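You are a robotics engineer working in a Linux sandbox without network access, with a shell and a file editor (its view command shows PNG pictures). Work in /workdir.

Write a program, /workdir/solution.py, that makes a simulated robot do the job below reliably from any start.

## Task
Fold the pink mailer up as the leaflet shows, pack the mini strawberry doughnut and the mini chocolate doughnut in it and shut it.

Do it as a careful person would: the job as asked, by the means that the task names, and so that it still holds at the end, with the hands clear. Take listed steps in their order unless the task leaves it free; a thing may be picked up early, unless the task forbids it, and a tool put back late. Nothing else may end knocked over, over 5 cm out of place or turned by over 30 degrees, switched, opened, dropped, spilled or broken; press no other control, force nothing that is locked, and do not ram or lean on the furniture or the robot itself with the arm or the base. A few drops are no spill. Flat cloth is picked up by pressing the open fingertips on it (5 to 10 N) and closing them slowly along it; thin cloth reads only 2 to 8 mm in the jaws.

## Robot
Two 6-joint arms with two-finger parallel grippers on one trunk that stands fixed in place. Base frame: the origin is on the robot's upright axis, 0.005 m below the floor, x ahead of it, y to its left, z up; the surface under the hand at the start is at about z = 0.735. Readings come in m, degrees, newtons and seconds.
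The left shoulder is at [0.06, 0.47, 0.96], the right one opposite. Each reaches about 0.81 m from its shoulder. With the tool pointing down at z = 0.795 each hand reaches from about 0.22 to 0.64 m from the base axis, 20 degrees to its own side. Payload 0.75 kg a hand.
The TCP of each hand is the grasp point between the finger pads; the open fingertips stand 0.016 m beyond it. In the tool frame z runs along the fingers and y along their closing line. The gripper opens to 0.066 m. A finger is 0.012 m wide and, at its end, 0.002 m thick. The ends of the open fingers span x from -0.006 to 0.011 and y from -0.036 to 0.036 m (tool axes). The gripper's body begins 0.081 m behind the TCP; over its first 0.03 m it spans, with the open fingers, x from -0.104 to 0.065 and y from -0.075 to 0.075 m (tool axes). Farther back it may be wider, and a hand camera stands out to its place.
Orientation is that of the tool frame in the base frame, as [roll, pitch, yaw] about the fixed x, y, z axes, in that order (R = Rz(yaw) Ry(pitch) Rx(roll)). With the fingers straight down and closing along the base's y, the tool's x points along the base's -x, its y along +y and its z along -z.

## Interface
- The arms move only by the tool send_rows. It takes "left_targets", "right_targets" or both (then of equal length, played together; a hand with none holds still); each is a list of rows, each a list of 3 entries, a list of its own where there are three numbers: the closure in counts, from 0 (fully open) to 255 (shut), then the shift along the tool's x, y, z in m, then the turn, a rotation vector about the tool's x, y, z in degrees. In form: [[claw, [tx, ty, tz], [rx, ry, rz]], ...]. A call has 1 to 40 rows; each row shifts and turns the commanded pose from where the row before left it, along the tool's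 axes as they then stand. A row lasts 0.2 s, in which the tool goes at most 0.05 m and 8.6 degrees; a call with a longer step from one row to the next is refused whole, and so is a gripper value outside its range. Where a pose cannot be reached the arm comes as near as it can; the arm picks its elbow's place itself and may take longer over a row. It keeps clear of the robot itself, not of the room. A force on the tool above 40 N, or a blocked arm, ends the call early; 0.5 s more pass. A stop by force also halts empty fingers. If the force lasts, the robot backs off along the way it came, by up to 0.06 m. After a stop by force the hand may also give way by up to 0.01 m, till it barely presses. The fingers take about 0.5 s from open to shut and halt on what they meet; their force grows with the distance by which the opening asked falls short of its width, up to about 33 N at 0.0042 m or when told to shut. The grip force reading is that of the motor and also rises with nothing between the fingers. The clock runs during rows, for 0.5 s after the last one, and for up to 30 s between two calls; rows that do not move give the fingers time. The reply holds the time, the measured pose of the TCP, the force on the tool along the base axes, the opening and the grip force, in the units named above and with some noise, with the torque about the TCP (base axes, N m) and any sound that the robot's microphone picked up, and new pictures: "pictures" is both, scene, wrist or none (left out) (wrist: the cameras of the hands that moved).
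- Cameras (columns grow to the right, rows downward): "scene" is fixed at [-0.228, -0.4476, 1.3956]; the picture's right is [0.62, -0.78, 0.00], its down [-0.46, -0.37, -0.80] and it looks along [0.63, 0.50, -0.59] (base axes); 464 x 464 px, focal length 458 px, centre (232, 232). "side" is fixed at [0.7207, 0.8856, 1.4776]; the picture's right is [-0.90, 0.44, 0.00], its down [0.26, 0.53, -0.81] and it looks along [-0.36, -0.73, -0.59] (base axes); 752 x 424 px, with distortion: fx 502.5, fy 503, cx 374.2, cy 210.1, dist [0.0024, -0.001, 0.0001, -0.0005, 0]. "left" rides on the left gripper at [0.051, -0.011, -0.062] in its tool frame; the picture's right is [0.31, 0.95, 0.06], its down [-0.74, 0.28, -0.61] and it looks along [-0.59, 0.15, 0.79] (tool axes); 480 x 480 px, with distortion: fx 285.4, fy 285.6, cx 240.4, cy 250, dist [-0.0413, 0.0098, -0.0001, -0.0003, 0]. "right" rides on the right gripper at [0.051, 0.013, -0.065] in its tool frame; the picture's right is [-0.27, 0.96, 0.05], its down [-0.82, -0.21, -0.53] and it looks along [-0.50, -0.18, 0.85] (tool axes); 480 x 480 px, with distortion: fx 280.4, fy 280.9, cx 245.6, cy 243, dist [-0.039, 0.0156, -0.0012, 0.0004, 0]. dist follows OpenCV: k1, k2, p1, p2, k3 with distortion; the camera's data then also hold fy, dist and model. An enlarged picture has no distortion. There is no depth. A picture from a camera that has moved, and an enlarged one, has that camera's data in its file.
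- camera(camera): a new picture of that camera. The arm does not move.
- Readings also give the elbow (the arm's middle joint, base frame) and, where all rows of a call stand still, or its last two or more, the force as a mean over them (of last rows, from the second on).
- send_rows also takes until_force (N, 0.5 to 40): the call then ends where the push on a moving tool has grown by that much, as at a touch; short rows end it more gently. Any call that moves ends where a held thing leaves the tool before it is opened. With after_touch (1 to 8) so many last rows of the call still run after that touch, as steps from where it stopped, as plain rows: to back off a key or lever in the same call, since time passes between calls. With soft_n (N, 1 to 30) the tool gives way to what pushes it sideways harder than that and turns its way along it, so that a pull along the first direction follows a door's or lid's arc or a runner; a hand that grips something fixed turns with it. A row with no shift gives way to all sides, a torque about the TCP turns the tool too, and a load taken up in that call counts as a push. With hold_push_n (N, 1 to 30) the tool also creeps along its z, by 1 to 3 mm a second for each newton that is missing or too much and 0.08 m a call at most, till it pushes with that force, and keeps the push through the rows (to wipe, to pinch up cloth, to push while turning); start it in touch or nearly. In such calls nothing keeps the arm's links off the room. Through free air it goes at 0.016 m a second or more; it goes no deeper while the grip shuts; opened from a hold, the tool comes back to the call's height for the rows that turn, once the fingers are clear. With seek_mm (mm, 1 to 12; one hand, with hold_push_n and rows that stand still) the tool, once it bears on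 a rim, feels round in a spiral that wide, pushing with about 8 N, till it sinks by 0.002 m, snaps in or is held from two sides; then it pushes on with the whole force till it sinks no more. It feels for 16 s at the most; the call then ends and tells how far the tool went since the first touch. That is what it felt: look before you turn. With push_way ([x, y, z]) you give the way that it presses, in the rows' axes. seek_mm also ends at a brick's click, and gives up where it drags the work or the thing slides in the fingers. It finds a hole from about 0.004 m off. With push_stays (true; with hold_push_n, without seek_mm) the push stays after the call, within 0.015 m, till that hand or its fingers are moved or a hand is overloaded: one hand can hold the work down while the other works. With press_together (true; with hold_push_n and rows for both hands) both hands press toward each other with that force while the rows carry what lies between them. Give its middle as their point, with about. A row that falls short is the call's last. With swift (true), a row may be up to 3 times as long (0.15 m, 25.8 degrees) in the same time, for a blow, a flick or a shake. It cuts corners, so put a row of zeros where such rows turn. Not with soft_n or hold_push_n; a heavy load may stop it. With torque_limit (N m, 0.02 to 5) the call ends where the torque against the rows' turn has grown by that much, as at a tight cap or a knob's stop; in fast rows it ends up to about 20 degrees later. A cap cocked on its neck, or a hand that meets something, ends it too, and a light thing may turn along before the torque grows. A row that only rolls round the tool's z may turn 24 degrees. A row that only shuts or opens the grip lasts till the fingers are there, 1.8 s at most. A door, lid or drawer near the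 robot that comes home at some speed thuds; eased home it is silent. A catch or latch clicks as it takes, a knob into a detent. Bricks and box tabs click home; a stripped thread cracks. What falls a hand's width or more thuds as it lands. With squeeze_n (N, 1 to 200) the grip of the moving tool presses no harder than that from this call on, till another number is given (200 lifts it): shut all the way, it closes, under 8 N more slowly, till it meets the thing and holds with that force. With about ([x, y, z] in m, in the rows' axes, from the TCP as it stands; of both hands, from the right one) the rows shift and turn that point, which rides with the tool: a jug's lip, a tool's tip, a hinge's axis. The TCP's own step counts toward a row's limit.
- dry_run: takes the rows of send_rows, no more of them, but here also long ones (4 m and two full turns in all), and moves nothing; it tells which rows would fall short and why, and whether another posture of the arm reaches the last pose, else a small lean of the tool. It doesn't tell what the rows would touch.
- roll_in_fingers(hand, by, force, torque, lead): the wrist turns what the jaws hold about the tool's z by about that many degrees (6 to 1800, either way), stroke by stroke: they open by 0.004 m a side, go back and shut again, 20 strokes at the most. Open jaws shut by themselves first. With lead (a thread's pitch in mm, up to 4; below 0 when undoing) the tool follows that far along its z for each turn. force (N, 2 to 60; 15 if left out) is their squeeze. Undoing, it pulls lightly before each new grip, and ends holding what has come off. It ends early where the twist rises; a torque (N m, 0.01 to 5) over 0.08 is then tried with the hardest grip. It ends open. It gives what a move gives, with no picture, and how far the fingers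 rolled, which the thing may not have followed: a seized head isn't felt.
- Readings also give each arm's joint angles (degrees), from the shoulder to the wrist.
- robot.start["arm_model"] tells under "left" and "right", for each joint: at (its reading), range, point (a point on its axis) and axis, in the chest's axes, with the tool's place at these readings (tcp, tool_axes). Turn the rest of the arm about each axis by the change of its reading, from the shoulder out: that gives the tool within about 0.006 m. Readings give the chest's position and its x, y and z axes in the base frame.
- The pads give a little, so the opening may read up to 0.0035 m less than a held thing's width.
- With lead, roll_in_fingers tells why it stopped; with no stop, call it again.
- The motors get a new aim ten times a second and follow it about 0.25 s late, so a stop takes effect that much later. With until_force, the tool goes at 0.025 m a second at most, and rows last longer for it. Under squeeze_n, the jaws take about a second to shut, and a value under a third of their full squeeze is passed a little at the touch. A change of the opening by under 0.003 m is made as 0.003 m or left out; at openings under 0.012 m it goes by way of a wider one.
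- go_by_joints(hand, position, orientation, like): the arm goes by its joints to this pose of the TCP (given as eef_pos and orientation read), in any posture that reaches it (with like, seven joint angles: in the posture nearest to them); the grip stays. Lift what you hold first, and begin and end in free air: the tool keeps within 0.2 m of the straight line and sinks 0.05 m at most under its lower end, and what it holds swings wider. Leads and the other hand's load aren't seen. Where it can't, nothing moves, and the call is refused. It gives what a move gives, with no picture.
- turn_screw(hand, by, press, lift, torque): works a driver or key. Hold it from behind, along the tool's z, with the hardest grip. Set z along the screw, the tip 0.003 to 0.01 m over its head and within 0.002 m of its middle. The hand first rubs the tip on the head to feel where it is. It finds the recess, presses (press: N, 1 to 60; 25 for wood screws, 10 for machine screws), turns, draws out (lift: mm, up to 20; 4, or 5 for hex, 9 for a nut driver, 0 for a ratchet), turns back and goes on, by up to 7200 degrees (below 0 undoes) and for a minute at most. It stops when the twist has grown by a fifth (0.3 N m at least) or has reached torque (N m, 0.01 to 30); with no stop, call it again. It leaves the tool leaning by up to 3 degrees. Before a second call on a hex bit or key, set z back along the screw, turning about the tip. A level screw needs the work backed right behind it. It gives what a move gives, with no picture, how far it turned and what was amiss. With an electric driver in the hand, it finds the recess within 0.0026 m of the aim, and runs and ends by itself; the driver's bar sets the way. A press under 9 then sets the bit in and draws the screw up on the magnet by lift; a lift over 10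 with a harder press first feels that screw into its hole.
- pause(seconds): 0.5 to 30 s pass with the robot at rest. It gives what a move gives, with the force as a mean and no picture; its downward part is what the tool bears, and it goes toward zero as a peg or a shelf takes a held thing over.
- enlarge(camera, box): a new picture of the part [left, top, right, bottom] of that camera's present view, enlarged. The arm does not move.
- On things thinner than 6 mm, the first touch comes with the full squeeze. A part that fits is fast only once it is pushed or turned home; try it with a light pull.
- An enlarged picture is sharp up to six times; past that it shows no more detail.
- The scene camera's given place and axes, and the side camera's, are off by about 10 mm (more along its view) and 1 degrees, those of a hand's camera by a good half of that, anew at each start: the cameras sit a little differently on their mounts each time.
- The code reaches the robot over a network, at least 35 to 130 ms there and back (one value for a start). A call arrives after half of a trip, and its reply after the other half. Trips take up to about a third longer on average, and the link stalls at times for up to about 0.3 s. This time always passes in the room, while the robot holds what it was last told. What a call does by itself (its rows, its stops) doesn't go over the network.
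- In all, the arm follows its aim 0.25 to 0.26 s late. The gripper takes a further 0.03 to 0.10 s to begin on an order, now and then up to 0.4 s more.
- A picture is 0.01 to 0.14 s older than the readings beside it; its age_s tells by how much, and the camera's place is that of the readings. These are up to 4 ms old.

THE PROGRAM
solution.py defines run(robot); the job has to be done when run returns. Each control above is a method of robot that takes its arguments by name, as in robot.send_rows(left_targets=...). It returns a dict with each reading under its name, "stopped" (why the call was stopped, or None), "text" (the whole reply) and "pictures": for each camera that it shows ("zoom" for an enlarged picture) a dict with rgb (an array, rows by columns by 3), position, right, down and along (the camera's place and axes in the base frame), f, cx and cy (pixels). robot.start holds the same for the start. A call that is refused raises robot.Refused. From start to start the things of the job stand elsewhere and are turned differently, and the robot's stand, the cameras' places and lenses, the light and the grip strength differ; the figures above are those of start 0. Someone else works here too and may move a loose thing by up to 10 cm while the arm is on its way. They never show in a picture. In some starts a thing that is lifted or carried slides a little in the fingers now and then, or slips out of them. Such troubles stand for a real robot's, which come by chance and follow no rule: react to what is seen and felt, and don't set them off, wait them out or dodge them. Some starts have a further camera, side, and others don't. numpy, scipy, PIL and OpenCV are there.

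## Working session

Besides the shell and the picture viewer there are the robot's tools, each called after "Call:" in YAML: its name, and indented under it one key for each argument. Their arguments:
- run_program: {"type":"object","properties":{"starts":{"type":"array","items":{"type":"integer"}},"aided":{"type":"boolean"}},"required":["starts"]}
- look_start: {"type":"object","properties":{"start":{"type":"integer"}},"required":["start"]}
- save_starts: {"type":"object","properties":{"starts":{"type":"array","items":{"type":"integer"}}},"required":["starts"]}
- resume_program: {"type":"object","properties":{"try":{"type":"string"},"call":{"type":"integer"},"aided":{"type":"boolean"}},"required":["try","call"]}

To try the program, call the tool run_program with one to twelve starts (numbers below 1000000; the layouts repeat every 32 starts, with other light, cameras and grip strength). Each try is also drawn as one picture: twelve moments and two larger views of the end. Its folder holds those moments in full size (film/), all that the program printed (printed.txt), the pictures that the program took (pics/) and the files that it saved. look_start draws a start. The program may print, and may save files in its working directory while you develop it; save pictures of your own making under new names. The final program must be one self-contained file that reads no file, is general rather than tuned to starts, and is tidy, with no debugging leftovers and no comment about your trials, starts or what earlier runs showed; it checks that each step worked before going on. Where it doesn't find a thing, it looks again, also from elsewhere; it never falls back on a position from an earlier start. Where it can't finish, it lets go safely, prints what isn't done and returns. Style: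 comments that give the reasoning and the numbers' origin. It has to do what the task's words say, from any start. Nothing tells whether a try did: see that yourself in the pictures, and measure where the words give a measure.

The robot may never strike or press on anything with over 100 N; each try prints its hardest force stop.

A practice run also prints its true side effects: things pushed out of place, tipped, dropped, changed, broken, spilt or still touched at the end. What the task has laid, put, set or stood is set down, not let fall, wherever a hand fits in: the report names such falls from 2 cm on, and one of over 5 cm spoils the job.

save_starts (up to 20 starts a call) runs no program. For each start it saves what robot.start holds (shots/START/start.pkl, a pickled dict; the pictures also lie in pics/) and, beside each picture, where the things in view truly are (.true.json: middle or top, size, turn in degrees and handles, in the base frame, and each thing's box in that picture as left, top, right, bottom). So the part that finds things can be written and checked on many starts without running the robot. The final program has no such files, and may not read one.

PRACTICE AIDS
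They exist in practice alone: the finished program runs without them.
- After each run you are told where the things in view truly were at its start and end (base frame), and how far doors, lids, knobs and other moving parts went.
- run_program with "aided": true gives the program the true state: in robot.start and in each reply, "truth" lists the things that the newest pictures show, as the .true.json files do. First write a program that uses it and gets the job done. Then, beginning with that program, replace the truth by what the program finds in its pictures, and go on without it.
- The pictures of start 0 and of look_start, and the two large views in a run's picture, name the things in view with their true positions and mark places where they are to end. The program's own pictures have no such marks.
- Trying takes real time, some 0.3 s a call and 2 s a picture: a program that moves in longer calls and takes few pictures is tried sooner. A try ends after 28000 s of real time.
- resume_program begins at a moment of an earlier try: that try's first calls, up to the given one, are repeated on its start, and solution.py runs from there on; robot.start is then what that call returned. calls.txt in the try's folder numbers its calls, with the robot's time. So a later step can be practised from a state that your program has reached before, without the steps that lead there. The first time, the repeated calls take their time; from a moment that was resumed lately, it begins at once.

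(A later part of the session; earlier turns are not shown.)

Call:
run_program:
  starts: [182,184,185,174,169,173]

```text
start 182: the program ran to its end; ended at 1395 s after 651 calls; force stops 0; side effects: none; picture: runs/076_start182/film.png
truly, at the start (base frame, m): pink mailer middle [0.26, 0.129, 0.737], turned -62.0 degrees; mini strawberry doughnut middle [0.236, 0.355, 0.75], turned 28.0 degrees; pink mailer inside top [0.264, 0.131, 0.738], turned -62.0 degrees; mini chocolate doughnut middle [0.458, -0.015, 0.75], turned 173.0 degrees; pink mailer right outer wall middle [0.321, 0.015, 0.737], turned to -0.0 degrees (shut 90.0, open 0.0); pink mailer right front ear middle [0.241, -0.007, 0.737], turned to -0.0 degrees (shut 90.0, open 0.0); pink mailer right wall top middle [0.34, -0.019, 0.737], turned to -0.0 degrees (shut 90.0, open 0.0); pink mailer right inner wall middle [0.358, -0.053, 0.737], turned to -0.0 degrees (shut 90.0, open 0.0); pink mailer right back ear middle [0.384, 0.07, 0.737], turned to 0.0 degrees (shut 90.0, open 0.0); pink mailer front wall middle [0.187, 0.089, 0.737], turned to -0.0 degrees (shut 90.0, open 0.0); leaflet middle [0.564, 0.348, 0.868], turned -57.0 degrees; pink mailer back wall middle [0.334, 0.168, 0.737], turned to -0.0 degrees (shut 90.0, open 0.0); pink mailer left lid wing middle [0.353, 0.301, 0.737], turned to 0.0 degrees (shut 90.0, open 0.0); pink mailer right lid wing middle [0.455, 0.111, 0.737], turned to 0.0 degrees (shut 90.0, open 0.0); light switch rocker middle [0.592, 0.528, 1.248], turned to 7.0 degrees (shut -7.0, open 7.0); pink mailer left back ear middle [0.28, 0.265, 0.737], turned to 0.0 degrees (shut 90.0, open 0.0)
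truly, at the end (base frame, m): pink mailer middle [0.366, -0.041, 0.737], turned -88.0 degrees; mini strawberry doughnut middle [0.368, -0.002, 0.753], turned -88.0 degrees; pink mailer inside top [0.37, -0.041, 0.739], turned -88.0 degrees; mini chocolate doughnut middle [0.366, -0.083, 0.753], turned 180.0 degrees; pink mailer left wall top middle [0.363, 0.049, 0.808], turned to 94.8 degrees (shut 90.0, open 0.0); pink mailer right wall top middle [0.369, -0.132, 0.808], turned to 94.7 degrees (shut 90.0, open 0.0); pink mailer left outer wall middle [0.363, 0.052, 0.773], turned to 89.6 degrees (shut 90.0, open 0.0); pink mailer left lid wing middle [0.367, 0.036, 0.781], turned to 101.2 degrees (shut 90.0, open 0.0); pink mailer right outer wall middle [0.369, -0.135, 0.773], turned to 89.6 degrees (shut 90.0, open 0.0); pink mailer left inner wall middle [0.364, 0.045, 0.773], turned to 84.6 degrees (shut 90.0, open 0.0); pink mailer left front ear middle [0.336, 0.048, 0.771], turned to 89.4 degrees (shut 90.0, open 0.0); pink mailer right lid wing middle [0.371, -0.119, 0.781], turned to 100.0 degrees (shut 90.0, open 0.0); pink mailer left back ear middle [0.389, 0.049, 0.771], turned to 89.4 degrees (shut 90.0, open 0.0); pink mailer right front ear middle [0.342, -0.132, 0.771], turned to 89.4 degrees (shut 90.0, open 0.0); pink mailer right inner wall middle [0.369, -0.128, 0.773], turned to 84.7 degrees (shut 90.0, open 0.0); pink mailer right back ear middle [0.395, -0.131, 0.771], turned to 89.4 degrees (shut 90.0, open 0.0)
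truly, parts that move: pink mailer right outer wall turns from 90 (shut) to 0 (open) degrees: -0 at the start, -0 to 90.4 on the way, 89.6 at the end; pink mailer right front ear turns from 90 (shut) to 0 (open) degrees: -0 at the start, -0.7 to 154.4 on the way, 89.4 at the end; pink mailer right wall top turns from 90 (shut) to 0 (open) degrees: -0 at the start, -0 to 99.1 on the way, 94.7 at the end; pink mailer right inner wall turns from 90 (shut) to 0 (open) degrees: -0 at the start, -0 to 101.5 on the way, 84.7 at the end; pink mailer right back ear turns from 90 (shut) to 0 (open) degrees: 0 at the start, -2.6 to 155.5 on the way, 89.4 at the end; pink mailer front wall turns from 90 (shut) to 0 (open) degrees: -0 at the start, -0 to 135.3 on the way, 89.3 at the end; pink mailer back wall turns from 90 (shut) to 0 (open) degrees: -0 at the start, -0 to 136.4 on the way, 91.1 at the end; pink mailer left lid wing turns from 90 (shut) to 0 (open) degrees: 0 at the start, -3.1 to 172 on the way, 101.2 at the end

start 184: the program ran to its end; ended at 1311 s after 627 calls; force stops 0; side effects: none; picture: runs/076_start184/film.png
truly, at the start (base frame, m): pink mailer middle [0.252, 0.043, 0.726], turned -88.0 degrees; mini strawberry doughnut middle [0.363, -0.232, 0.739], turned -100.0 degrees; pink mailer inside top [0.256, 0.043, 0.728], turned -88.0 degrees; mini chocolate doughnut middle [0.454, 0.239, 0.739], turned -91.0 degrees; pink mailer left lid wing middle [0.411, 0.156, 0.726], turned to 0.0 degrees (shut 90.0, open 0.0); pink mailer left back ear middle [0.33, 0.156, 0.726], turned to 0.0 degrees (shut 90.0, open 0.0); pink mailer right back ear middle [0.337, -0.065, 0.726], turned to 0.0 degrees (shut 90.0, open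 0.0); pink mailer right wall top middle [0.257, -0.125, 0.726], turned to -0.0 degrees (shut 90.0, open 0.0); pink mailer right outer wall middle [0.256, -0.086, 0.726], turned to -0.0 degrees (shut 90.0, open 0.0); pink mailer right inner wall middle [0.259, -0.163, 0.726], turned to -0.0 degrees (shut 90.0, open 0.0); pink mailer lid middle [0.416, 0.048, 0.726], turned to -0.0 degrees (shut 90.0, open 0.0); pink mailer back wall middle [0.335, 0.046, 0.726], turned to -0.0 degrees (shut 90.0, open 0.0); pink mailer right lid wing middle [0.418, -0.06, 0.726], turned to 0.0 degrees (shut 90.0, open 0.0); pink mailer left outer wall middle [0.248, 0.172, 0.726], turned to -0.0 degrees (shut 90.0, open 0.0); pink mailer left wall top middle [0.246, 0.211, 0.726], turned to -0.0 degrees (shut 90.0, open 0.0); pink mailer left inner wall middle [0.245, 0.248, 0.726], turned to -0.0 degrees (shut 90.0, open 0.0)
truly, at the end (base frame, m): pink mailer middle [0.357, 0.041, 0.726], turned -89.0 degrees; mini strawberry doughnut middle [0.359, 0.001, 0.742], turned -90.0 degrees; mini chocolate doughnut middle [0.355, 0.079, 0.742], turned -88.0 degrees; pink mailer right wall top middle [0.359, -0.049, 0.797], turned to 94.7 degrees (shut 90.0, open 0.0); pink mailer left wall top middle [0.356, 0.131, 0.797], turned to 94.8 degrees (shut 90.0, open 0.0); pink mailer left outer wall middle [0.356, 0.135, 0.762], turned to 89.6 degrees (shut 90.0, open 0.0); pink mailer right outer wall middle [0.359, -0.052, 0.762], turned to 89.6 degrees (shut 90.0, open 0.0); pink mailer right lid wing middle [0.361, -0.037, 0.77], turned to 99.3 degrees (shut 90.0, open 0.0); pink mailer left lid wing middle [0.359, 0.118, 0.77], turned to 101.0 degrees (shut 90.0, open 0.0); pink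 mailer left inner wall middle [0.356, 0.128, 0.762], turned to 84.6 degrees (shut 90.0, open 0.0); pink mailer right inner wall middle [0.359, -0.045, 0.762], turned to 84.7 degrees (shut 90.0, open 0.0); pink mailer left back ear middle [0.382, 0.132, 0.76], turned to 89.4 degrees (shut 90.0, open 0.0); pink mailer lid middle [0.358, 0.041, 0.795], turned to 91.5 degrees (shut 90.0, open 0.0); pink mailer tuck flap middle [0.312, 0.04, 0.761], turned to 88.1 degrees (shut 90.0, open 0.0); pink mailer front wall middle [0.309, 0.04, 0.762], turned to 89.3 degrees (shut 90.0, open 0.0); pink mailer back wall middle [0.404, 0.042, 0.762], turned to 91.1 degrees (shut 90.0, open 0.0)
truly, parts that move: pink mailer left lid wing turns from 90 (shut) to 0 (open) degrees: 0 at the start, -1.5 to 172 on the way, 101 at the end; pink mailer left back ear turns from 90 (shut) to 0 (open) degrees: 0 at the start, -1.8 to 150.1 on the way, 89.4 at the end; pink mailer right back ear turns from 90 (shut) to 0 (open) degrees: 0 at the start, -2.2 to 158.2 on the way, 89.4 at the end; pink mailer right wall top turns from 90 (shut) to 0 (open) degrees: -0 at the start, -0 to 99.4 on the way, 94.7 at the end; pink mailer right outer wall turns from 90 (shut) to 0 (open) degrees: -0 at the start, -0 to 90.6 on the way, 89.6 at the end; pink mailer right inner wall turns from 90 (shut) to 0 (open) degrees: -0 at the start, -0 to 108.6 on the way, 84.7 at the end; pink mailer lid turns from 90 (shut) to 0 (open) degrees: -0 at the start, -3.3 to 91.5 on the way, 91.5 at the end; pink mailer back wall turns from 90 (shut) to 0 (open) degrees: -0 at the start, -0 to 135.9 on the way, 91.1 at the end

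start 185: the program ran to its end; ended at 1477 s after 681 calls; force stops 0; side effects: none; picture: runs/076_start185/film.png
truly, at the start (base frame, m): pink mailer middle [0.289, -0.044, 0.739], turned -125.0 degrees; mini strawberry doughnut middle [0.447, -0.284, 0.751], turned -93.0 degrees; pink mailer inside top [0.293, -0.047, 0.74], turned -125.0 degrees; mini chocolate doughnut middle [0.453, 0.17, 0.751], turned -166.0 degrees; pink mailer right lid wing middle [0.361, -0.227, 0.739], turned to 0.0 degrees (shut 90.0, open 0.0); pink mailer right back ear middle [0.292, -0.182, 0.739], turned to 0.0 degrees (shut 90.0, open 0.0); pink mailer lid middle [0.424, -0.139, 0.739], turned to -0.0 degrees (shut 90.0, open 0.0); pink mailer tuck flap middle [0.487, -0.184, 0.739], turned to -0.0 degrees (shut 90.0, open 0.0); pink mailer back wall middle [0.357, -0.092, 0.739], turned to -0.0 degrees (shut 90.0, open 0.0); pink mailer right outer wall middle [0.215, -0.15, 0.739], turned to -0.0 degrees (shut 90.0, open 0.0); pink mailer right wall top middle [0.193, -0.182, 0.739], turned to -0.0 degrees (shut 90.0, open 0.0); pink mailer right inner wall middle [0.171, -0.213, 0.739], turned to -0.0 degrees (shut 90.0, open 0.0); pink mailer left front ear middle [0.287, 0.093, 0.739], turned to -0.0 degrees (shut 90.0, open 0.0); pink mailer left outer wall middle [0.364, 0.061, 0.739], turned to -0.0 degrees (shut 90.0, open 0.0); pink mailer front wall middle [0.222, 0.003, 0.739], turned to 0.0 degrees (shut 90.0, open 0.0); pink mailer left wall top middle [0.386, 0.093, 0.739], turned to -0.0 degrees (shut 90.0, open 0.0)
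truly, at the end (base frame, m): pink mailer middle [0.373, -0.05, 0.739], turned -88.0 degrees; mini strawberry doughnut middle [0.374, -0.087, 0.754], turned -89.0 degrees; pink mailer inside top [0.377, -0.05, 0.74], turned -88.0 degrees; mini chocolate doughnut middle [0.372, -0.01, 0.754], turned -175.0 degrees; pink mailer right wall top middle [0.377, -0.141, 0.809], turned to 94.6 degrees (shut 90.0, open 0.0); pink mailer left wall top middle [0.37, 0.04, 0.809], turned to 94.8 degrees (shut 90.0, open 0.0); pink mailer right outer wall middle [0.377, -0.144, 0.774], turned to 89.6 degrees (shut 90.0, open 0.0); pink mailer right lid wing middle [0.379, -0.127, 0.782], turned to 101.3 degrees (shut 90.0, open 0.0); pink mailer right inner wall middle [0.376, -0.137, 0.774], turned to 84.8 degrees (shut 90.0, open 0.0); pink mailer right back ear middle [0.403, -0.14, 0.772], turned to 89.4 degrees (shut 90.0, open 0.0); pink mailer left outer wall middle [0.37, 0.043, 0.774], turned to 89.6 degrees (shut 90.0, open 0.0); pink mailer left lid wing middle [0.373, 0.027, 0.782], turned to 100.6 degrees (shut 90.0, open 0.0); pink mailer left front ear middle [0.343, 0.039, 0.773], turned to 89.4 degrees (shut 90.0, open 0.0); pink mailer left inner wall middle [0.37, 0.036, 0.774], turned to 84.6 degrees (shut 90.0, open 0.0); pink mailer lid middle [0.374, -0.05, 0.808], turned to 91.5 degrees (shut 90.0, open 0.0); pink mailer tuck flap middle [0.328, -0.052, 0.773], turned to 88.1 degrees (shut 90.0, open 0.0)
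truly, parts that move: pink mailer right lid wing turns from 90 (shut) to 0 (open) degrees: 0 at the start, -14.8 to 172 on the way, 101.3 at the end; pink mailer right back ear turns from 90 (shut) to 0 (open) degrees: 0 at the start, -2.5 to 152.4 on the way, 89.4 at the end; pink mailer lid turns from 90 (shut) to 0 (open) degrees: -0 at the start, -2.9 to 91.5 on the way, 91.5 at the end; pink mailer tuck flap turns from 90 (shut) to 0 (open) degrees: -0 at the start, -0 to 122.8 on the way, 88.1 at the end; pink mailer back wall turns from 90 (shut) to 0 (open) degrees: -0 at the start, -0 to 136.4 on the way, 91.1 at the end; pink mailer right outer wall turns from 90 (shut) to 0 (open) degrees: -0 at the start, -0 to 90.4 on the way, 89.6 at the end; pink mailer right wall top turns from 90 (shut) to 0 (open) degrees: -0 at the start, -0.1 to 99.1 on the way, 94.6 at the end; pink mailer right inner wall turns from 90 (shut) to 0 (open) degrees: -0 at the start, -0.1 to 110.2 on the way, 84.8 at the end

start 174: the program ran to its end; ended at 1511 s after 729 calls; force stops 0; side effects: none; picture: runs/076_start174/film.png
truly, at the start (base frame, m): pink mailer middle [0.274, -0.198, 0.737], turned -95.0 degrees; mini strawberry doughnut middle [0.462, -0.446, 0.75], turned 130.0 degrees; pink mailer inside top [0.278, -0.199, 0.739], turned -95.0 degrees; mini chocolate doughnut middle [0.479, 0.036, 0.75], turned 135.0 degrees; pink mailer right back ear middle [0.346, -0.316, 0.737], turned to 0.0 degrees (shut 90.0, open 0.0); pink mailer right wall top middle [0.26, -0.366, 0.737], turned to -0.0 degrees (shut 90.0, open 0.0); pink mailer right outer wall middle [0.263, -0.327, 0.737], turned to -0.0 degrees (shut 90.0, open 0.0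); pink mailer right inner wall middle [0.257, -0.403, 0.737], turned to -0.0 degrees (shut 90.0, open 0.0); pink mailer right lid wing middle [0.428, -0.32, 0.737], turned to 0.0 degrees (shut 90.0, open 0.0); pink mailer right front ear middle [0.184, -0.302, 0.737], turned to -0.0 degrees (shut 90.0, open 0.0); pink mailer back wall middle [0.357, -0.205, 0.737], turned to -0.0 degrees (shut 90.0, open 0.0); pink mailer lid middle [0.438, -0.212, 0.737], turned to -0.0 degrees (shut 90.0, open 0.0); pink mailer front wall middle [0.192, -0.191, 0.737], turned to -0.0 degrees (shut 90.0, open 0.0); pink mailer tuck flap middle [0.515, -0.219, 0.737], turned to -0.0 degrees (shut 90.0, open 0.0); pink mailer left back ear middle [0.364, -0.095, 0.737], turned to 0.0 degrees (shut 90.0, open 0.0); pink mailer left lid wing middle [0.446, -0.105, 0.737], turned to 0.0 degrees (shut 90.0, open 0.0)
truly, at the end (base frame, m): pink mailer middle [0.352, -0.037, 0.737], turned -93.0 degrees; mini strawberry doughnut middle [0.354, -0.074, 0.753], turned 87.0 degrees; pink mailer inside top [0.356, -0.038, 0.739], turned -93.0 degrees; mini chocolate doughnut middle [0.354, 0.004, 0.753], turned 177.0 degrees; pink mailer right wall top middle [0.347, -0.127, 0.808], turned to 94.8 degrees (shut 90.0, open 0.0); pink mailer left wall top middle [0.356, 0.053, 0.808], turned to 94.7 degrees (shut 90.0, open 0.0); pink mailer right outer wall middle [0.347, -0.131, 0.773], turned to 89.6 degrees (shut 90.0, open 0.0); pink mailer right lid wing middle [0.351, -0.114, 0.781], turned to 101.1 degrees (shut 90.0, open 0.0); pink mailer right inner wall middle [0.348, -0.124, 0.773], turned to 84.6 degrees (shut 90.0, open 0.0); pink mailer right back ear middle [0.373, -0.129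, 0.771], turned to 89.4 degrees (shut 90.0, open 0.0); pink mailer right front ear middle [0.32, -0.126, 0.771], turned to 89.4 degrees (shut 90.0, open 0.0); pink mailer left outer wall middle [0.356, 0.056, 0.773], turned to 89.6 degrees (shut 90.0, open 0.0); pink mailer left lid wing middle [0.358, 0.04, 0.781], turned to 99.8 degrees (shut 90.0, open 0.0); pink mailer left front ear middle [0.329, 0.054, 0.771], turned to 89.4 degrees (shut 90.0, open 0.0); pink mailer left inner wall middle [0.356, 0.049, 0.773], turned to 84.7 degrees (shut 90.0, open 0.0); pink mailer left back ear middle [0.382, 0.051, 0.771], turned to 89.4 degrees (shut 90.0, open 0.0)
truly, parts that move: pink mailer right back ear turns from 90 (shut) to 0 (open) degrees: 0 at the start, -1.9 to 156 on the way, 89.4 at the end; pink mailer right wall top turns from 90 (shut) to 0 (open) degrees: -0 at the start, -0 to 99.3 on the way, 94.8 at the end; pink mailer right outer wall turns from 90 (shut) to 0 (open) degrees: -0 at the start, -0 to 90.5 on the way, 89.6 at the end; pink mailer right inner wall turns from 90 (shut) to 0 (open) degrees: -0 at the start, -0 to 100.3 on the way, 84.6 at the end; pink mailer right lid wing turns from 90 (shut) to 0 (open) degrees: 0 at the start, -3.5 to 172 on the way, 101.1 at the end; pink mailer right front ear turns from 90 (shut) to 0 (open) degrees: -0 at the start, -1.2 to 157.2 on the way, 89.4 at the end; pink mailer back wall turns from 90 (shut) to 0 (open) degrees: -0 at the start, -0 to 135.9 on the way, 91.1 at the end; pink mailer lid turns from 90 (shut) to 0 (open) degrees: -0 at the start, -2.7 to 91.5 on the way, 91.5 at the end

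start 169: the program ran to its end; ended at 418 s after 286 calls; force stops 0; side effects: none; picture: runs/076_start169/film.png
truly, at the start (base frame, m): pink mailer middle [0.274, -0.039, 0.728], turned -107.0 degrees; mini strawberry doughnut middle [0.289, -0.301, 0.741], turned -39.0 degrees; pink mailer inside top [0.278, -0.04, 0.729], turned -107.0 degrees; mini chocolate doughnut middle [0.495, 0.172, 0.741], turned 40.0 degrees; pink mailer left outer wall middle [0.313, 0.084, 0.728], turned to -0.0 degrees (shut 90.0, open 0.0); pink mailer left back ear middle [0.385, 0.042, 0.728], turned to 0.0 degrees (shut 90.0, open 0.0); pink mailer left wall top middle [0.324, 0.121, 0.728], turned to -0.0 degrees (shut 90.0, open 0.0); pink mailer left inner wall middle [0.336, 0.157, 0.728], turned to -0.0 degrees (shut 90.0, open 0.0); pink mailer left lid wing middle [0.462, 0.015, 0.728], turned to 0.0 degrees (shut 90.0, open 0.0); pink mailer left front ear middle [0.23, 0.091, 0.728], turned to -0.0 degrees (shut 90.0, open 0.0); pink mailer back wall middle [0.354, -0.064, 0.728], turned to -0.0 degrees (shut 90.0, open 0.0); pink mailer lid middle [0.431, -0.088, 0.728], turned to -0.0 degrees (shut 90.0, open 0.0); pink mailer front wall middle [0.195, -0.014, 0.728], turned to -0.0 degrees (shut 90.0, open 0.0); pink mailer right lid wing middle [0.398, -0.191, 0.728], turned to 0.0 degrees (shut 90.0, open 0.0); pink mailer tuck flap middle [0.505, -0.111, 0.728], turned to -0.0 degrees (shut 90.0, open 0.0); pink mailer right back ear middle [0.319, -0.169, 0.728], turned to 0.0 degrees (shut 90.0, open 0.0)
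truly, at the end (base frame, m): pink mailer middle [0.279, -0.036, 0.728], turned -95.0 degrees; mini strawberry doughnut middle [0.43, -0.397, 0.741], turned -40.0 degrees; pink mailer inside top [0.283, -0.036, 0.729], turned -95.0 degrees; mini chocolate doughnut middle [0.495, 0.172, 0.741], turned 40.0 degrees; pink mailer right inner wall middle [0.263, -0.241, 0.728], turned to 0.1 degrees (shut 90.0, open 0.0); pink mailer right wall top middle [0.266, -0.203, 0.728], turned to -0.1 degrees (shut 90.0, open 0.0); hopper lid middle [0.239, -0.613, 0.743], turned -77.0 degrees; pink mailer left inner wall middle [0.296, 0.169, 0.728], turned to 0.0 degrees (shut 90.0, open 0.0); pink mailer right outer wall middle [0.269, -0.164, 0.728], turned to 0.0 degrees (shut 90.0, open 0.0); pink mailer right back ear middle [0.352, -0.153, 0.728], turned to 0.0 degrees (shut 90.0, open 0.0); pink mailer left wall top middle [0.293, 0.132, 0.728], turned to -0.0 degrees (shut 90.0, open 0.0); pink mailer right lid wing middle [0.433, -0.156, 0.728], turned to 0.0 degrees (shut 90.0, open 0.0); pink mailer left outer wall middle [0.29, 0.093, 0.728], turned to 0.0 degrees (shut 90.0, open 0.0)
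truly, parts that move: pink mailer left outer wall turns from 90 (shut) to 0 (open) degrees: -0 at the start, -0 to -0 on the way, 0 at the end; pink mailer left back ear turns from 90 (shut) to 0 (open) degrees: 0 at the start, 0 to 0 on the way, 0 at the end; pink mailer left wall top turns from 90 (shut) to 0 (open) degrees: -0 at the start, -0 to -0 on the way, -0 at the end; pink mailer left inner wall turns from 90 (shut) to 0 (open) degrees: -0 at the start, -0 to -0 on the way, 0 at the end; pink mailer left lid wing turns from 90 (shut) to 0 (open) degrees: 0 at the start, 0 to 0 on the way, 0 at the end; pink mailer left front ear turns from 90 (shut) to 0 (open) degrees: -0 at the start, -0 to -0 on the way, 0 at the end; pink mailer back wall turns from 90 (shut) to 0 (open) degrees: -0 at the start, -0 to -0 on the way, -0 at the end; pink mailer lid turns from 90 (shut) to 0 (open) degrees: -0 at the start, -0 to -0 on the way, 0 at the end

start 173: the program ran to its end; ended at 1440 s after 687 calls; force stops 0; side effects: none; picture: runs/076_start173/film.png
truly, at the start (base frame, m): pink mailer middle [0.266, -0.044, 0.736], turned -61.0 degrees; mini strawberry doughnut middle [0.371, 0.231, 0.748], turned -23.0 degrees; pink mailer inside top [0.27, -0.042, 0.737], turned -61.0 degrees; mini chocolate doughnut middle [0.377, -0.366, 0.748], turned 120.0 degrees; pink mailer right inner wall middle [0.367, -0.224, 0.736], turned to -0.0 degrees (shut 90.0, open 0.0); pink mailer right wall top middle [0.348, -0.19, 0.736], turned to -0.0 degrees (shut 90.0, open 0.0); pink mailer right outer wall middle [0.329, -0.157, 0.736], turned to -0.0 degrees (shut 90.0, open 0.0); pink mailer right back ear middle [0.391, -0.101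, 0.736], turned to 0.0 degrees (shut 90.0, open 0.0); pink mailer left lid wing middle [0.356, 0.13, 0.736], turned to 0.0 degrees (shut 90.0, open 0.0); pink mailer left back ear middle [0.283, 0.092, 0.736], turned to 0.0 degrees (shut 90.0, open 0.0); pink mailer lid middle [0.41, 0.036, 0.736], turned to -0.0 degrees (shut 90.0, open 0.0); pink mailer right lid wing middle [0.461, -0.058, 0.736], turned to 0.0 degrees (shut 90.0, open 0.0); pink mailer back wall middle [0.339, -0.003, 0.736], turned to -0.0 degrees (shut 90.0, open 0.0); pink mailer right front ear middle [0.249, -0.18, 0.736], turned to -0.0 degrees (shut 90.0, open 0.0); pink mailer left outer wall middle [0.203, 0.069, 0.736], turned to -0.0 degrees (shut 90.0, open 0.0); pink mailer tuck flap middle [0.477, 0.074, 0.736], turned to -0.0 degrees (shut 90.0, open 0.0)
truly, at the end (base frame, m): pink mailer middle [0.359, -0.024, 0.736], turned -86.0 degrees; mini strawberry doughnut middle [0.358, 0.018, 0.751], turned 5.0 degrees; pink mailer inside top [0.363, -0.023, 0.737], turned -86.0 degrees; mini chocolate doughnut middle [0.361, -0.063, 0.751], turned 87.0 degrees; pink mailer left wall top middle [0.354, 0.067, 0.806], turned to 94.7 degrees (shut 90.0, open 0.0); pink mailer right wall top middle [0.365, -0.114, 0.806], turned to 94.8 degrees (shut 90.0, open 0.0); pink mailer left outer wall middle [0.353, 0.07, 0.771], turned to 89.6 degrees (shut 90.0, open 0.0); pink mailer left lid wing middle [0.357, 0.054, 0.779], turned to 100.1 degrees (shut 90.0, open 0.0); pink mailer left inner wall middle [0.354, 0.063, 0.771], turned to 84.7 degrees (shut 90.0, open 0.0); pink mailer left back ear middle [0.38, 0.068, 0.769], turned to 89.4 degrees (shut 90.0, open 0.0); pink mailer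 right outer wall middle [0.365, -0.117, 0.771], turned to 89.6 degrees (shut 90.0, open 0.0); pink mailer right front ear middle [0.338, -0.115, 0.77], turned to 89.4 degrees (shut 90.0, open 0.0); pink mailer right lid wing middle [0.366, -0.1, 0.779], turned to 101.2 degrees (shut 90.0, open 0.0); pink mailer right inner wall middle [0.364, -0.11, 0.771], turned to 84.6 degrees (shut 90.0, open 0.0); pink mailer lid middle [0.359, -0.023, 0.805], turned to 91.5 degrees (shut 90.0, open 0.0); pink mailer back wall middle [0.406, -0.021, 0.771], turned to 91.1 degrees (shut 90.0, open 0.0)
truly, parts that move: pink mailer right inner wall turns from 90 (shut) to 0 (open) degrees: -0 at the start, -0 to 99.9 on the way, 84.6 at the end; pink mailer right wall top turns from 90 (shut) to 0 (open) degrees: -0 at the start, -0 to 99.5 on the way, 94.8 at the end; pink mailer right outer wall turns from 90 (shut) to 0 (open) degrees: -0 at the start, -0 to 90.4 on the way, 89.6 at the end; pink mailer right back ear turns from 90 (shut) to 0 (open) degrees: 0 at the start, -2.4 to 151.8 on the way, 89.4 at the end; pink mailer left lid wing turns from 90 (shut) to 0 (open) degrees: 0 at the start, -15.2 to 170.7 on the way, 100.1 at the end; pink mailer left back ear turns from 90 (shut) to 0 (open) degrees: 0 at the start, -2.1 to 154.1 on the way, 89.4 at the end; pink mailer lid turns from 90 (shut) to 0 (open) degrees: -0 at the start, -3.6 to 91.5 on the way, 91.5 at the end; pink mailer right lid wing turns from 90 (shut) to 0 (open) degrees: 0 at the start, -3.1 to 172 on the way, 101.2 at the end
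```

```bash
cd /workdir; dev/lg 076 169 | cut -c1-200; grep PRINT runs/076_*/log.txt | grep -v 169; dev/pxs
```

```text
PRINT Looking again: the flat blank is not found
cal [274.1 -35.3 728.5 -16.7] leaflet (array([592., -50., 728]), -14.0)
nut [490 176] [492 178 132]
nut [290 -296] [293 -297 54]
SAVED found 142
set_out#144 0.93 (274.0 -35.3 -16.6) 
place [354 -30] side 1 table -444.0 flat 274.0
nut [293 -297] [293 -296 51]
under [1 -1]
 picked#155 e[-1 -1 -1] w50.5
nut [430 -390] [436 -390 51]
slide#173 0.92 (274.1 -35.2 -16.7) 
 slid#182 e[-1 1 -1] w0.0 e[-2 1 0] w0.0
slide_to#196 0.93 (279.1 -31.9 -3.9) 
PRINT Looking again: the flat blank is not found
PRINT Looking again: the flat blank is not found
PRINT Looking again: the flat blank is not found
get_bearings:1911 < set_out:2004 < exp:2329 Trouble('the things of the job are not found')
321
90 l[657 232] 6 b[348 187  8] [354 45] 1 ! there is no room within reach to put a doughnu 
    move_one:144<achieve:37<clear_the_way:149<slide:155<achieve:37<set_out:162 lost
92 l[568 244] 10 b[286 203 10] [354 45] -1 [552 -61]>[580 -80] s [402 444]>[430 440] [582 -81]>[530 -90] BRINK-7
    achieve:43<pack_doughnuts:249 it is not so that both doughnuts are in the box
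176 l[568 250] 10 b[282 200 10] [366 45] -1 [487 -44]>[590 -110] s BRINK-24
    achieve:43<pack_doughnuts:249 it is not so that both doughnuts are in the box
226 l[631 195] 16 b[338 94 15] [366 30] 1 s ! there is no room within reach to put a doughnu 
    pack_one:230<achieve:37<pack_doughnuts:249 lost
246 l[521 247] 33 b[254 139 34] [360 -30] -1 [572 -14]>[580 -130] s [248 340]>[260 400] BRINK2
256 l[562 274] 11 b[279 178 24] [360 45] -1 [461 62]>[490 400] s [314 386]>[310 480] GAP4:square_up
284 l[555 -273] -12 b[277 -185  -6] [360 -45] 1 [402 48]>[580 80] s [443 -392]>[440 -410] [582 79]>[530 90] BRINK-4
292 l[606 273] 17 b[324 116 17] [366  0] 1 [605 -23]>[540 -160] s [327 369]>[330 430] BRINK-20
300 l[539 239] 13 b[275 105 15] [360 45] -1 [431 -86]>[580 -120] s [257 384]>[260 480] GAP3:square_up
352 l[545 354] 11 b[279 193 12] [366 45] -1 [473 -60]>[590 -70] s [593 -70]>[550 -80] [551 -78]>[550 -80] BRINK-9
    achieve:43<pack_doughnuts:249 it is not so that both doughnuts are in the box
97 l[605 255] 11 b[312 162 19] [354 45] 1 ! there is no room within reach to put a doughnu 
    move_one:144<achieve:37<clear_the_way:149<slide:155<achieve:37<set_out:162 lost
135 l[555 273] 12 b[264 206 13] [366 45] -1 [379 -89]>[590 -80] s [591 -81]>[540 -90] BRINK-11
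139 l[564 -257] -10 b[270 -194 -16] [360 -45] 1 [358 107]>[390 130] s [390 128]>[580 100] BRINK-31
145 l[635 -189] -14 b[342 -105 -18] [360  0] -1 ! there is no room within reach to put a doughnu ! there is no room to hold the blank down ! it is not so that the blank is at the work pla 
    move_one:144<achieve:37<clear_the_way:149<slide:155<achieve:37<set_out:162 lost
193 l[542 226] 16 b[276 111  4] [360 30] -1 [465 -91]>[580 -110] s [389 305]>[440 390] BRINK-16
263 l[643 130] 2 b[357 52  0] [354 45] 1 s GAP4:pick
267 l[629 153] 10 b[331 165 10] [360 30] 1 s ! there is no room within reach to put a doughnu 
    pack_one:230<achieve:37<pack_doughnuts:249 lost
273 l[657 -235] -6 b[351 -200 -10] [354 -45] -1 [509 80]>[510 140] s [389 -451]>[390 -480] BRINK-2
281 l[627 196] 8 b[343 140 21] [360 45] 1 ! there is no room within reach to put a doughnu ! there is no room to hold the blank down ! it is not so that the blank is at the work pla 
    move_one:144<achieve:37<clear_the_way:149<slide:155<achieve:37<set_out:162 lost
299 l[571 -245] -11 b[286 -207 -13] [366 -45] 1 [500 66]>[590 110] s [400 -415]>[440 -420] BRINK2
337 l[572 -199] -13 b[273 -188  1] [366 -45] 1 [455 90]>[590 110] s [383 -385]>[440 -410] BRINK4
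363 l[645 302] 8 b[349 191 10] [360 45] -1 [483 -6]>[600 -70] s [413 436]>[440 440] [601 -68]>[550 -70] BRINK-56
371 l[552 308] 11 b[278 193 23] [366 45] -1 [508 -43]>[590 -90] s [423 459]>[440 460] GAP4:square_up [592 -93]>[530 -100]
383 l[552 -316] -12 b[281 -204 -25] [360 -45] 1 [396 47]>[580 80] s GAP4:square_up [582 80]>[530 90] BRINK-7
393 l[608 229] 12 b[314 172 15] [360 45] 1 [511  9]>[550 -80] s BRINK-1
```

```bash
cd /workdir; cat src/e_find.py; ls runs/076_start169 runs/076_start169/pics | head -60 | tr '\n' ' '
```

```text
# ---------------------------------------------------------------- finding the things

def pinkest_point(views, table):
    """The middle of the largest pink area on the table."""
    grid = table_grid((400, 0, table), (320, 600), 10)
    pink = cv2.GaussianBlur(from_above(views, grid, lambda view: view.pink), (0, 0), 7)
    return grid.reshape(-1, 3)[pink.argmax()]


def table_grid(centre, half, cell):
    xs, ys = (np.arange(-h, h + cell / 2, cell) for h in half)
    return np.stack(np.meshgrid(xs, ys, [0.0], indexing="ij"), -1)[:, :, 0] + centre


def from_above(views, grid, measure):
    """The mean over the views of an image that is made of each, at the grid's points; 0 where none sees them."""
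    total, weight = 0, 1e-3
    for view in views:
        pixels = view.project(grid)
        shows = sample(view.open, pixels) > 0.99
        total, weight = total + shows * sample(measure(view), pixels), weight + shows
    return (total / weight).astype(np.float32)


def find_blank(views, table):
    """The flat blank, to a centimetre or two."""
    for arm in dict.fromkeys(view.arm for view in views):
        guess_palette([view for view in views if view.arm is arm])
    middle, tries = pinkest_point(views, table), []
    # The robot's plate may hide the near part of the blank, so it is also looked for 90 mm nearer.
    for yaw, nearer in product(range(-150, 181, 30), (0, 90)):
        mailer = Mailer((*middle - nearer * X - turn(Z, yaw) @ BLANK_MIDDLE, yaw))
        tries.append((climb(mailer, views, unknowns(mailer.place, 30, 30, 0, 12)), mailer))
    mailer = max(tries, key=lambda t: t[0])[1]
    mailer.place[3] = (mailer.place[3] + 180) % 360 - 180
    for view in views:
        align(mailer, view)
    if max(support(mailer, [view]) for view in views) < 0.5:
        raise Trouble("the flat blank is not found")
    return mailer


def align(mailer, view, reaches=(45, 35, 25, 15, 8, 4, 3)):
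    """Nudges one view until the blank shows where it is thought to lie."""
    return fit(mailer, [view], unknowns(view.nudge, 15, 15, 15, 4, 4, 4), reaches)


def calibrate(mailer, views):
    """Finds the arms' errors and the blank's place from views of it; tells how many served each arm at least.

    The spreads follow the robot's description: the hands lie some mm and 2 to 6 degrees from
    where they are read, their cameras about 5 mm and half a degree from where they are given.
    """
    arms, matches = dict.fromkeys(view.arm for view in views), {}
    for view in views:
        align(mailer, view)
    for arm in arms:
        learn_palette(mailer, [view for view in views if view.arm is arm])
    for view in views:
        found = align(mailer, view, (25, 15, 8, 4, 3))
        if support(mailer, [view]) > 0.7:
            matches.update(found)
        view.nudge[:] = 0
    sightings = min(sum(view.arm is arm for view in matches) for arm in arms)
    if sightings < 4:
        raise Trouble("the flat blank is not seen well enough")
    free = unknowns(mailer.place, 30, 30, 15, 10)
    for arm in arms:
        for errors, spreads in ((arm.q_error, np.radians([0.7, 0.7, 0.7, 2, 1.3, 2])), (arm.base_error, (3, 3, 3)),
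                                (arm.camera_error, (4, 4, 8, 0.4, 0.4, 0.4))):
            errors[:] = 0
            free += unknowns(errors, *spreads)
    for noise in (10, 2, 0.5):
        adjust(mailer, matches, free, noise, rounds=2)
    # One place explains all the views only if nobody has moved the blank between them.
    if sum(np.median(np.abs(misfit(mailer, view, edges))) > 1.5 for view, edges in matches.items()) > 2:
        raise Trouble("the views of the blank do not agree")
    for arm in arms:
        learn_palette(mailer, [view for view in matches if view.arm is arm])
    return sightings


def refit(mailer, views, unsure):
    """Lays the model on the views, where it was or else up to 100 mm away. Tells whether it fits."""
    def settle(shift, spread):
        trial = Mailer(mailer.place + (*shift, 0, 0))
        trial.angles.update(mailer.angles)
        loose = unknowns(trial.place, spread, spread, 0, spread / 3) + [Unknown(trial.angles, k, 20) for k in unsure]
        firm = [Unknown(trial.angles, k, 3) for k in PANELS if k != "floor" and k not in unsure]
        firm += unknowns(trial.rock, 0, 0, 0.75, 1.5, 1.5)
        climb(trial, views, loose)
        fit(trial, views, loose + firm, (14, 10, 7, 4, 3))
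        for name in unsure:
            scan(trial, views, name, mailer.angles[name])
        fit(trial, views, loose + firm, (4, 3, 2))
        return support(trial, views), trial

    tries = [settle((0, 0), 10)]
    if tries[0][0] < 0.6:
        tries += [settle(80 * turn(Z, angle)[:2, 0], 30) for angle in range(0, 360, 60)]
    share, best = max(tries, key=lambda t: t[0])
    refit.share = share
    if share < 0.5:
        return False
    mailer.place[:] = best.place
    mailer.angles.update(best.angles)
    if share > 0.7:
        extend_palette(best, views)
    return True


def yellowness(view):
    red, green, blue = view.rgb.transpose(2, 0, 1)
    return np.minimum(red, 1.25 * green) - blue


def whiteness(view):
    darker = view.rgb[..., :2].min(2)
    return np.clip((darker - 85) / 60, 0, 1) * (1 - view.pink)


def find_leaflet(mailer, views):
    """The frame of the leaflet's foot, x into it: a white band 420 mm long with the table before and beside it."""
    middle, best = mailer.frame()(BLANK_MIDDLE), (0.25, None)
    table = from_above(views, table_grid(middle, (700, 700), 5), whiteness)
    for yaw in range(-50, 51, 2):
        frame = Pose(middle, turn(Z, yaw))
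        grid = frame(table_grid((310, 0, 0), (190, 500), 5))
        white = sample(table, (grid - middle + 700)[..., 1::-1] / 5)
        band, patch = cv2.blur(white, (84, 3)), cv2.blur(white, (6, 3))
        beside = np.roll(patch, 49, 1) + np.roll(patch, -49, 1)
        score = (band - np.roll(band, 3, 0) - 0.25 * beside)[3:, 49:-49]
        if score.max() > best[0]:
            best = score.max(), Pose(grid[3:, 49:-49].reshape(-1, 3)[score.argmax()], frame.r) * Pose(-7.5 * X)
    if not best[1]:
        raise Trouble("the leaflet is not found")
    return best[1]


def find_table_sides(views, leaflet):
    """Where the table ends to the right and to the left, along the leaflet's y: two steps in hue, 800 mm apart."""
    grid = leaflet(table_grid((-170, 0, 0), (160, 600), 4))
    bare = from_above(views, grid, lambda view: 1 - view.pink) > 0.7
    hue = np.dstack([from_above(views, grid, lambda view: np.log(view.rgb[..., c] / view.rgb[..., 1])) for c in (0, 2)])
    ys = np.linspace(-600, 600, bare.shape[1])
    alike = np.linalg.norm(hue - np.median(hue[bare & (np.abs(ys) < 290)], axis=0), axis=2) < 0.15
    rise = gaussian_filter1d((alike & bare).sum(0) / (bare.sum(0) + 1), 3, order=1)
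    right = ys[np.argmax(rise[:-200] - rise[200:])]
    return right, right + 800


def doughnut_spots(mailer, views, leaflet):
    """Yellow spots of a doughnut's size on the table round the mailer, the clearest first."""
    cell, middle = 4, mailer.frame()(BLANK_MIDDLE)
    grid = table_grid((450, 0, middle[2] + 20), (300, 600), cell)
    yellow = cv2.morphologyEx(from_above(views, grid, yellowness), cv2.MORPH_CLOSE, np.ones((4, 4)))
    yellow = cv2.GaussianBlur(yellow, (0, 0), 8 / cell)
    around = [np.roll(yellow, np.rint(48 / cell * turn(Z, a)[:2, 0]).astype(int), (0, 1)) for a in range(0, 360, 30)]
    score = yellow - np.sort(around, 0)[-2]
    score[np.linalg.norm(grid - middle, axis=2) > 540] = 0
    if mailer.angles["front"] > 45:
        score[(np.abs(mailer.frame().inverse()(grid))[..., :2] < (FLOOR_U, FLOOR_V)).all(2)] = 0
    behind = leaflet.inverse()(grid)
    score[(behind[..., 0] > 0) & (np.abs(behind[..., 1]) < 210 + behind[..., 0])] = 0
    peaks = (score == cv2.dilate(score, np.ones((15, 15)))) & (score > 8)
    return [spot - 20 * Z for spot in grid[peaks][np.argsort(-score[peaks])]]


Doughnut = namedtuple("Doughnut", "p yaw")  # the middle of its foot, and the way to a flat side of its pack


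def warmth(red, green, blue):
    return red - blue


def lack_of_blue(red, green, blue):
    """Tells dough and chocolate from the card, however dark it is in the box."""
    return 100 * np.log(green / blue)


def paleness(red, green, blue):
    return np.log(blue**2 / red)


def measure_doughnut(views, near, cue=warmth, least=0.3):
    """The doughnut within 30 mm of a point, from close views; None if no rim shows as clearly as `least` (of 1).

    Seen from above it is a disc of 25 mm radius, 18 mm over the table. The pale corners
    of its square pack stand out from it, 5 mm lower, to a radius of 35 mm.
    """
    def seen(points, measure):
        return np.mean([sample(measure(*view.rgb.transpose(2, 0, 1)), view.project(points)) for view in views], axis=0)

    grid = table_grid(near + 18 * Z, (60, 60), 1)
    slopes = np.stack(np.gradient(cv2.GaussianBlur(seen(grid, cue), (0, 0), 1)), -1)
    slopes /= np.linalg.norm(slopes, axis=2, keepdims=True) + 4
    offset = table_grid((0, 0, 0), (30, 30), 1)[..., :2].astype(np.float32)
    radius = np.linalg.norm(offset, axis=2, keepdims=True) + 1e-9
    ring = np.exp(-0.5 * (radius - 24.5)**2)
    score = -cv2.matchTemplate(slopes, ring * offset / radius, cv2.TM_CCORR) / ring.sum()
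    centre = grid[30:-30, 30:-30].reshape(-1, 3)[score.argmax()]
    spokes = centre - 5 * Z + np.array([[turn(Z, a)[:, 0] * r for r in range(29, 42)] for a in range(0, 360, 3)])
    pale = seen(spokes, paleness)
    corner = np.clip(pale[:, :5].mean(1) - pale[:, -4:].mean(1), 0, 0.5).reshape(4, -1).mean(0)
    yaw = 45 + 3.0 * gaussian_filter1d(corner, 2, mode="wrap").argmax()
    return Doughnut(centre - 18 * Z, yaw) if score.max() > least else None
runs/076_start169: cal_0024.pkl cal_0126.pkl cal_0220.pkl cal_0244.pkl cal_0286.pkl calls.txt film film.png found.pkl log.txt nut_0132.pkl nut_0140.pkl nut_0150.pkl nut_0169.pkl pics printed.txt see_0144.pkl see_0173.pkl see_0196.pkl solution.py under_0153.pkl  runs/076_start169/pics: 000_left.json 000_left.png 000_right.json 000_right.png 000_scene.json 000_scene.png 000_side.json 000_side.png 003_left.json 003_left.png 007_right.json 007_right.png 010_left.json 010_left.png 014_right.json 014_right.png 017_left.json 017_left.png 021_right.json 021_right.png 024_left.json 024_left.png 028_right.json 028_right.png 032_left.json 032_left.png 035_right.json 035_right.png 039_left.json 039_left.png 042_right.json 042_right.png 046_left.json 046_left.png 049_right.json 049_right.png 
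```

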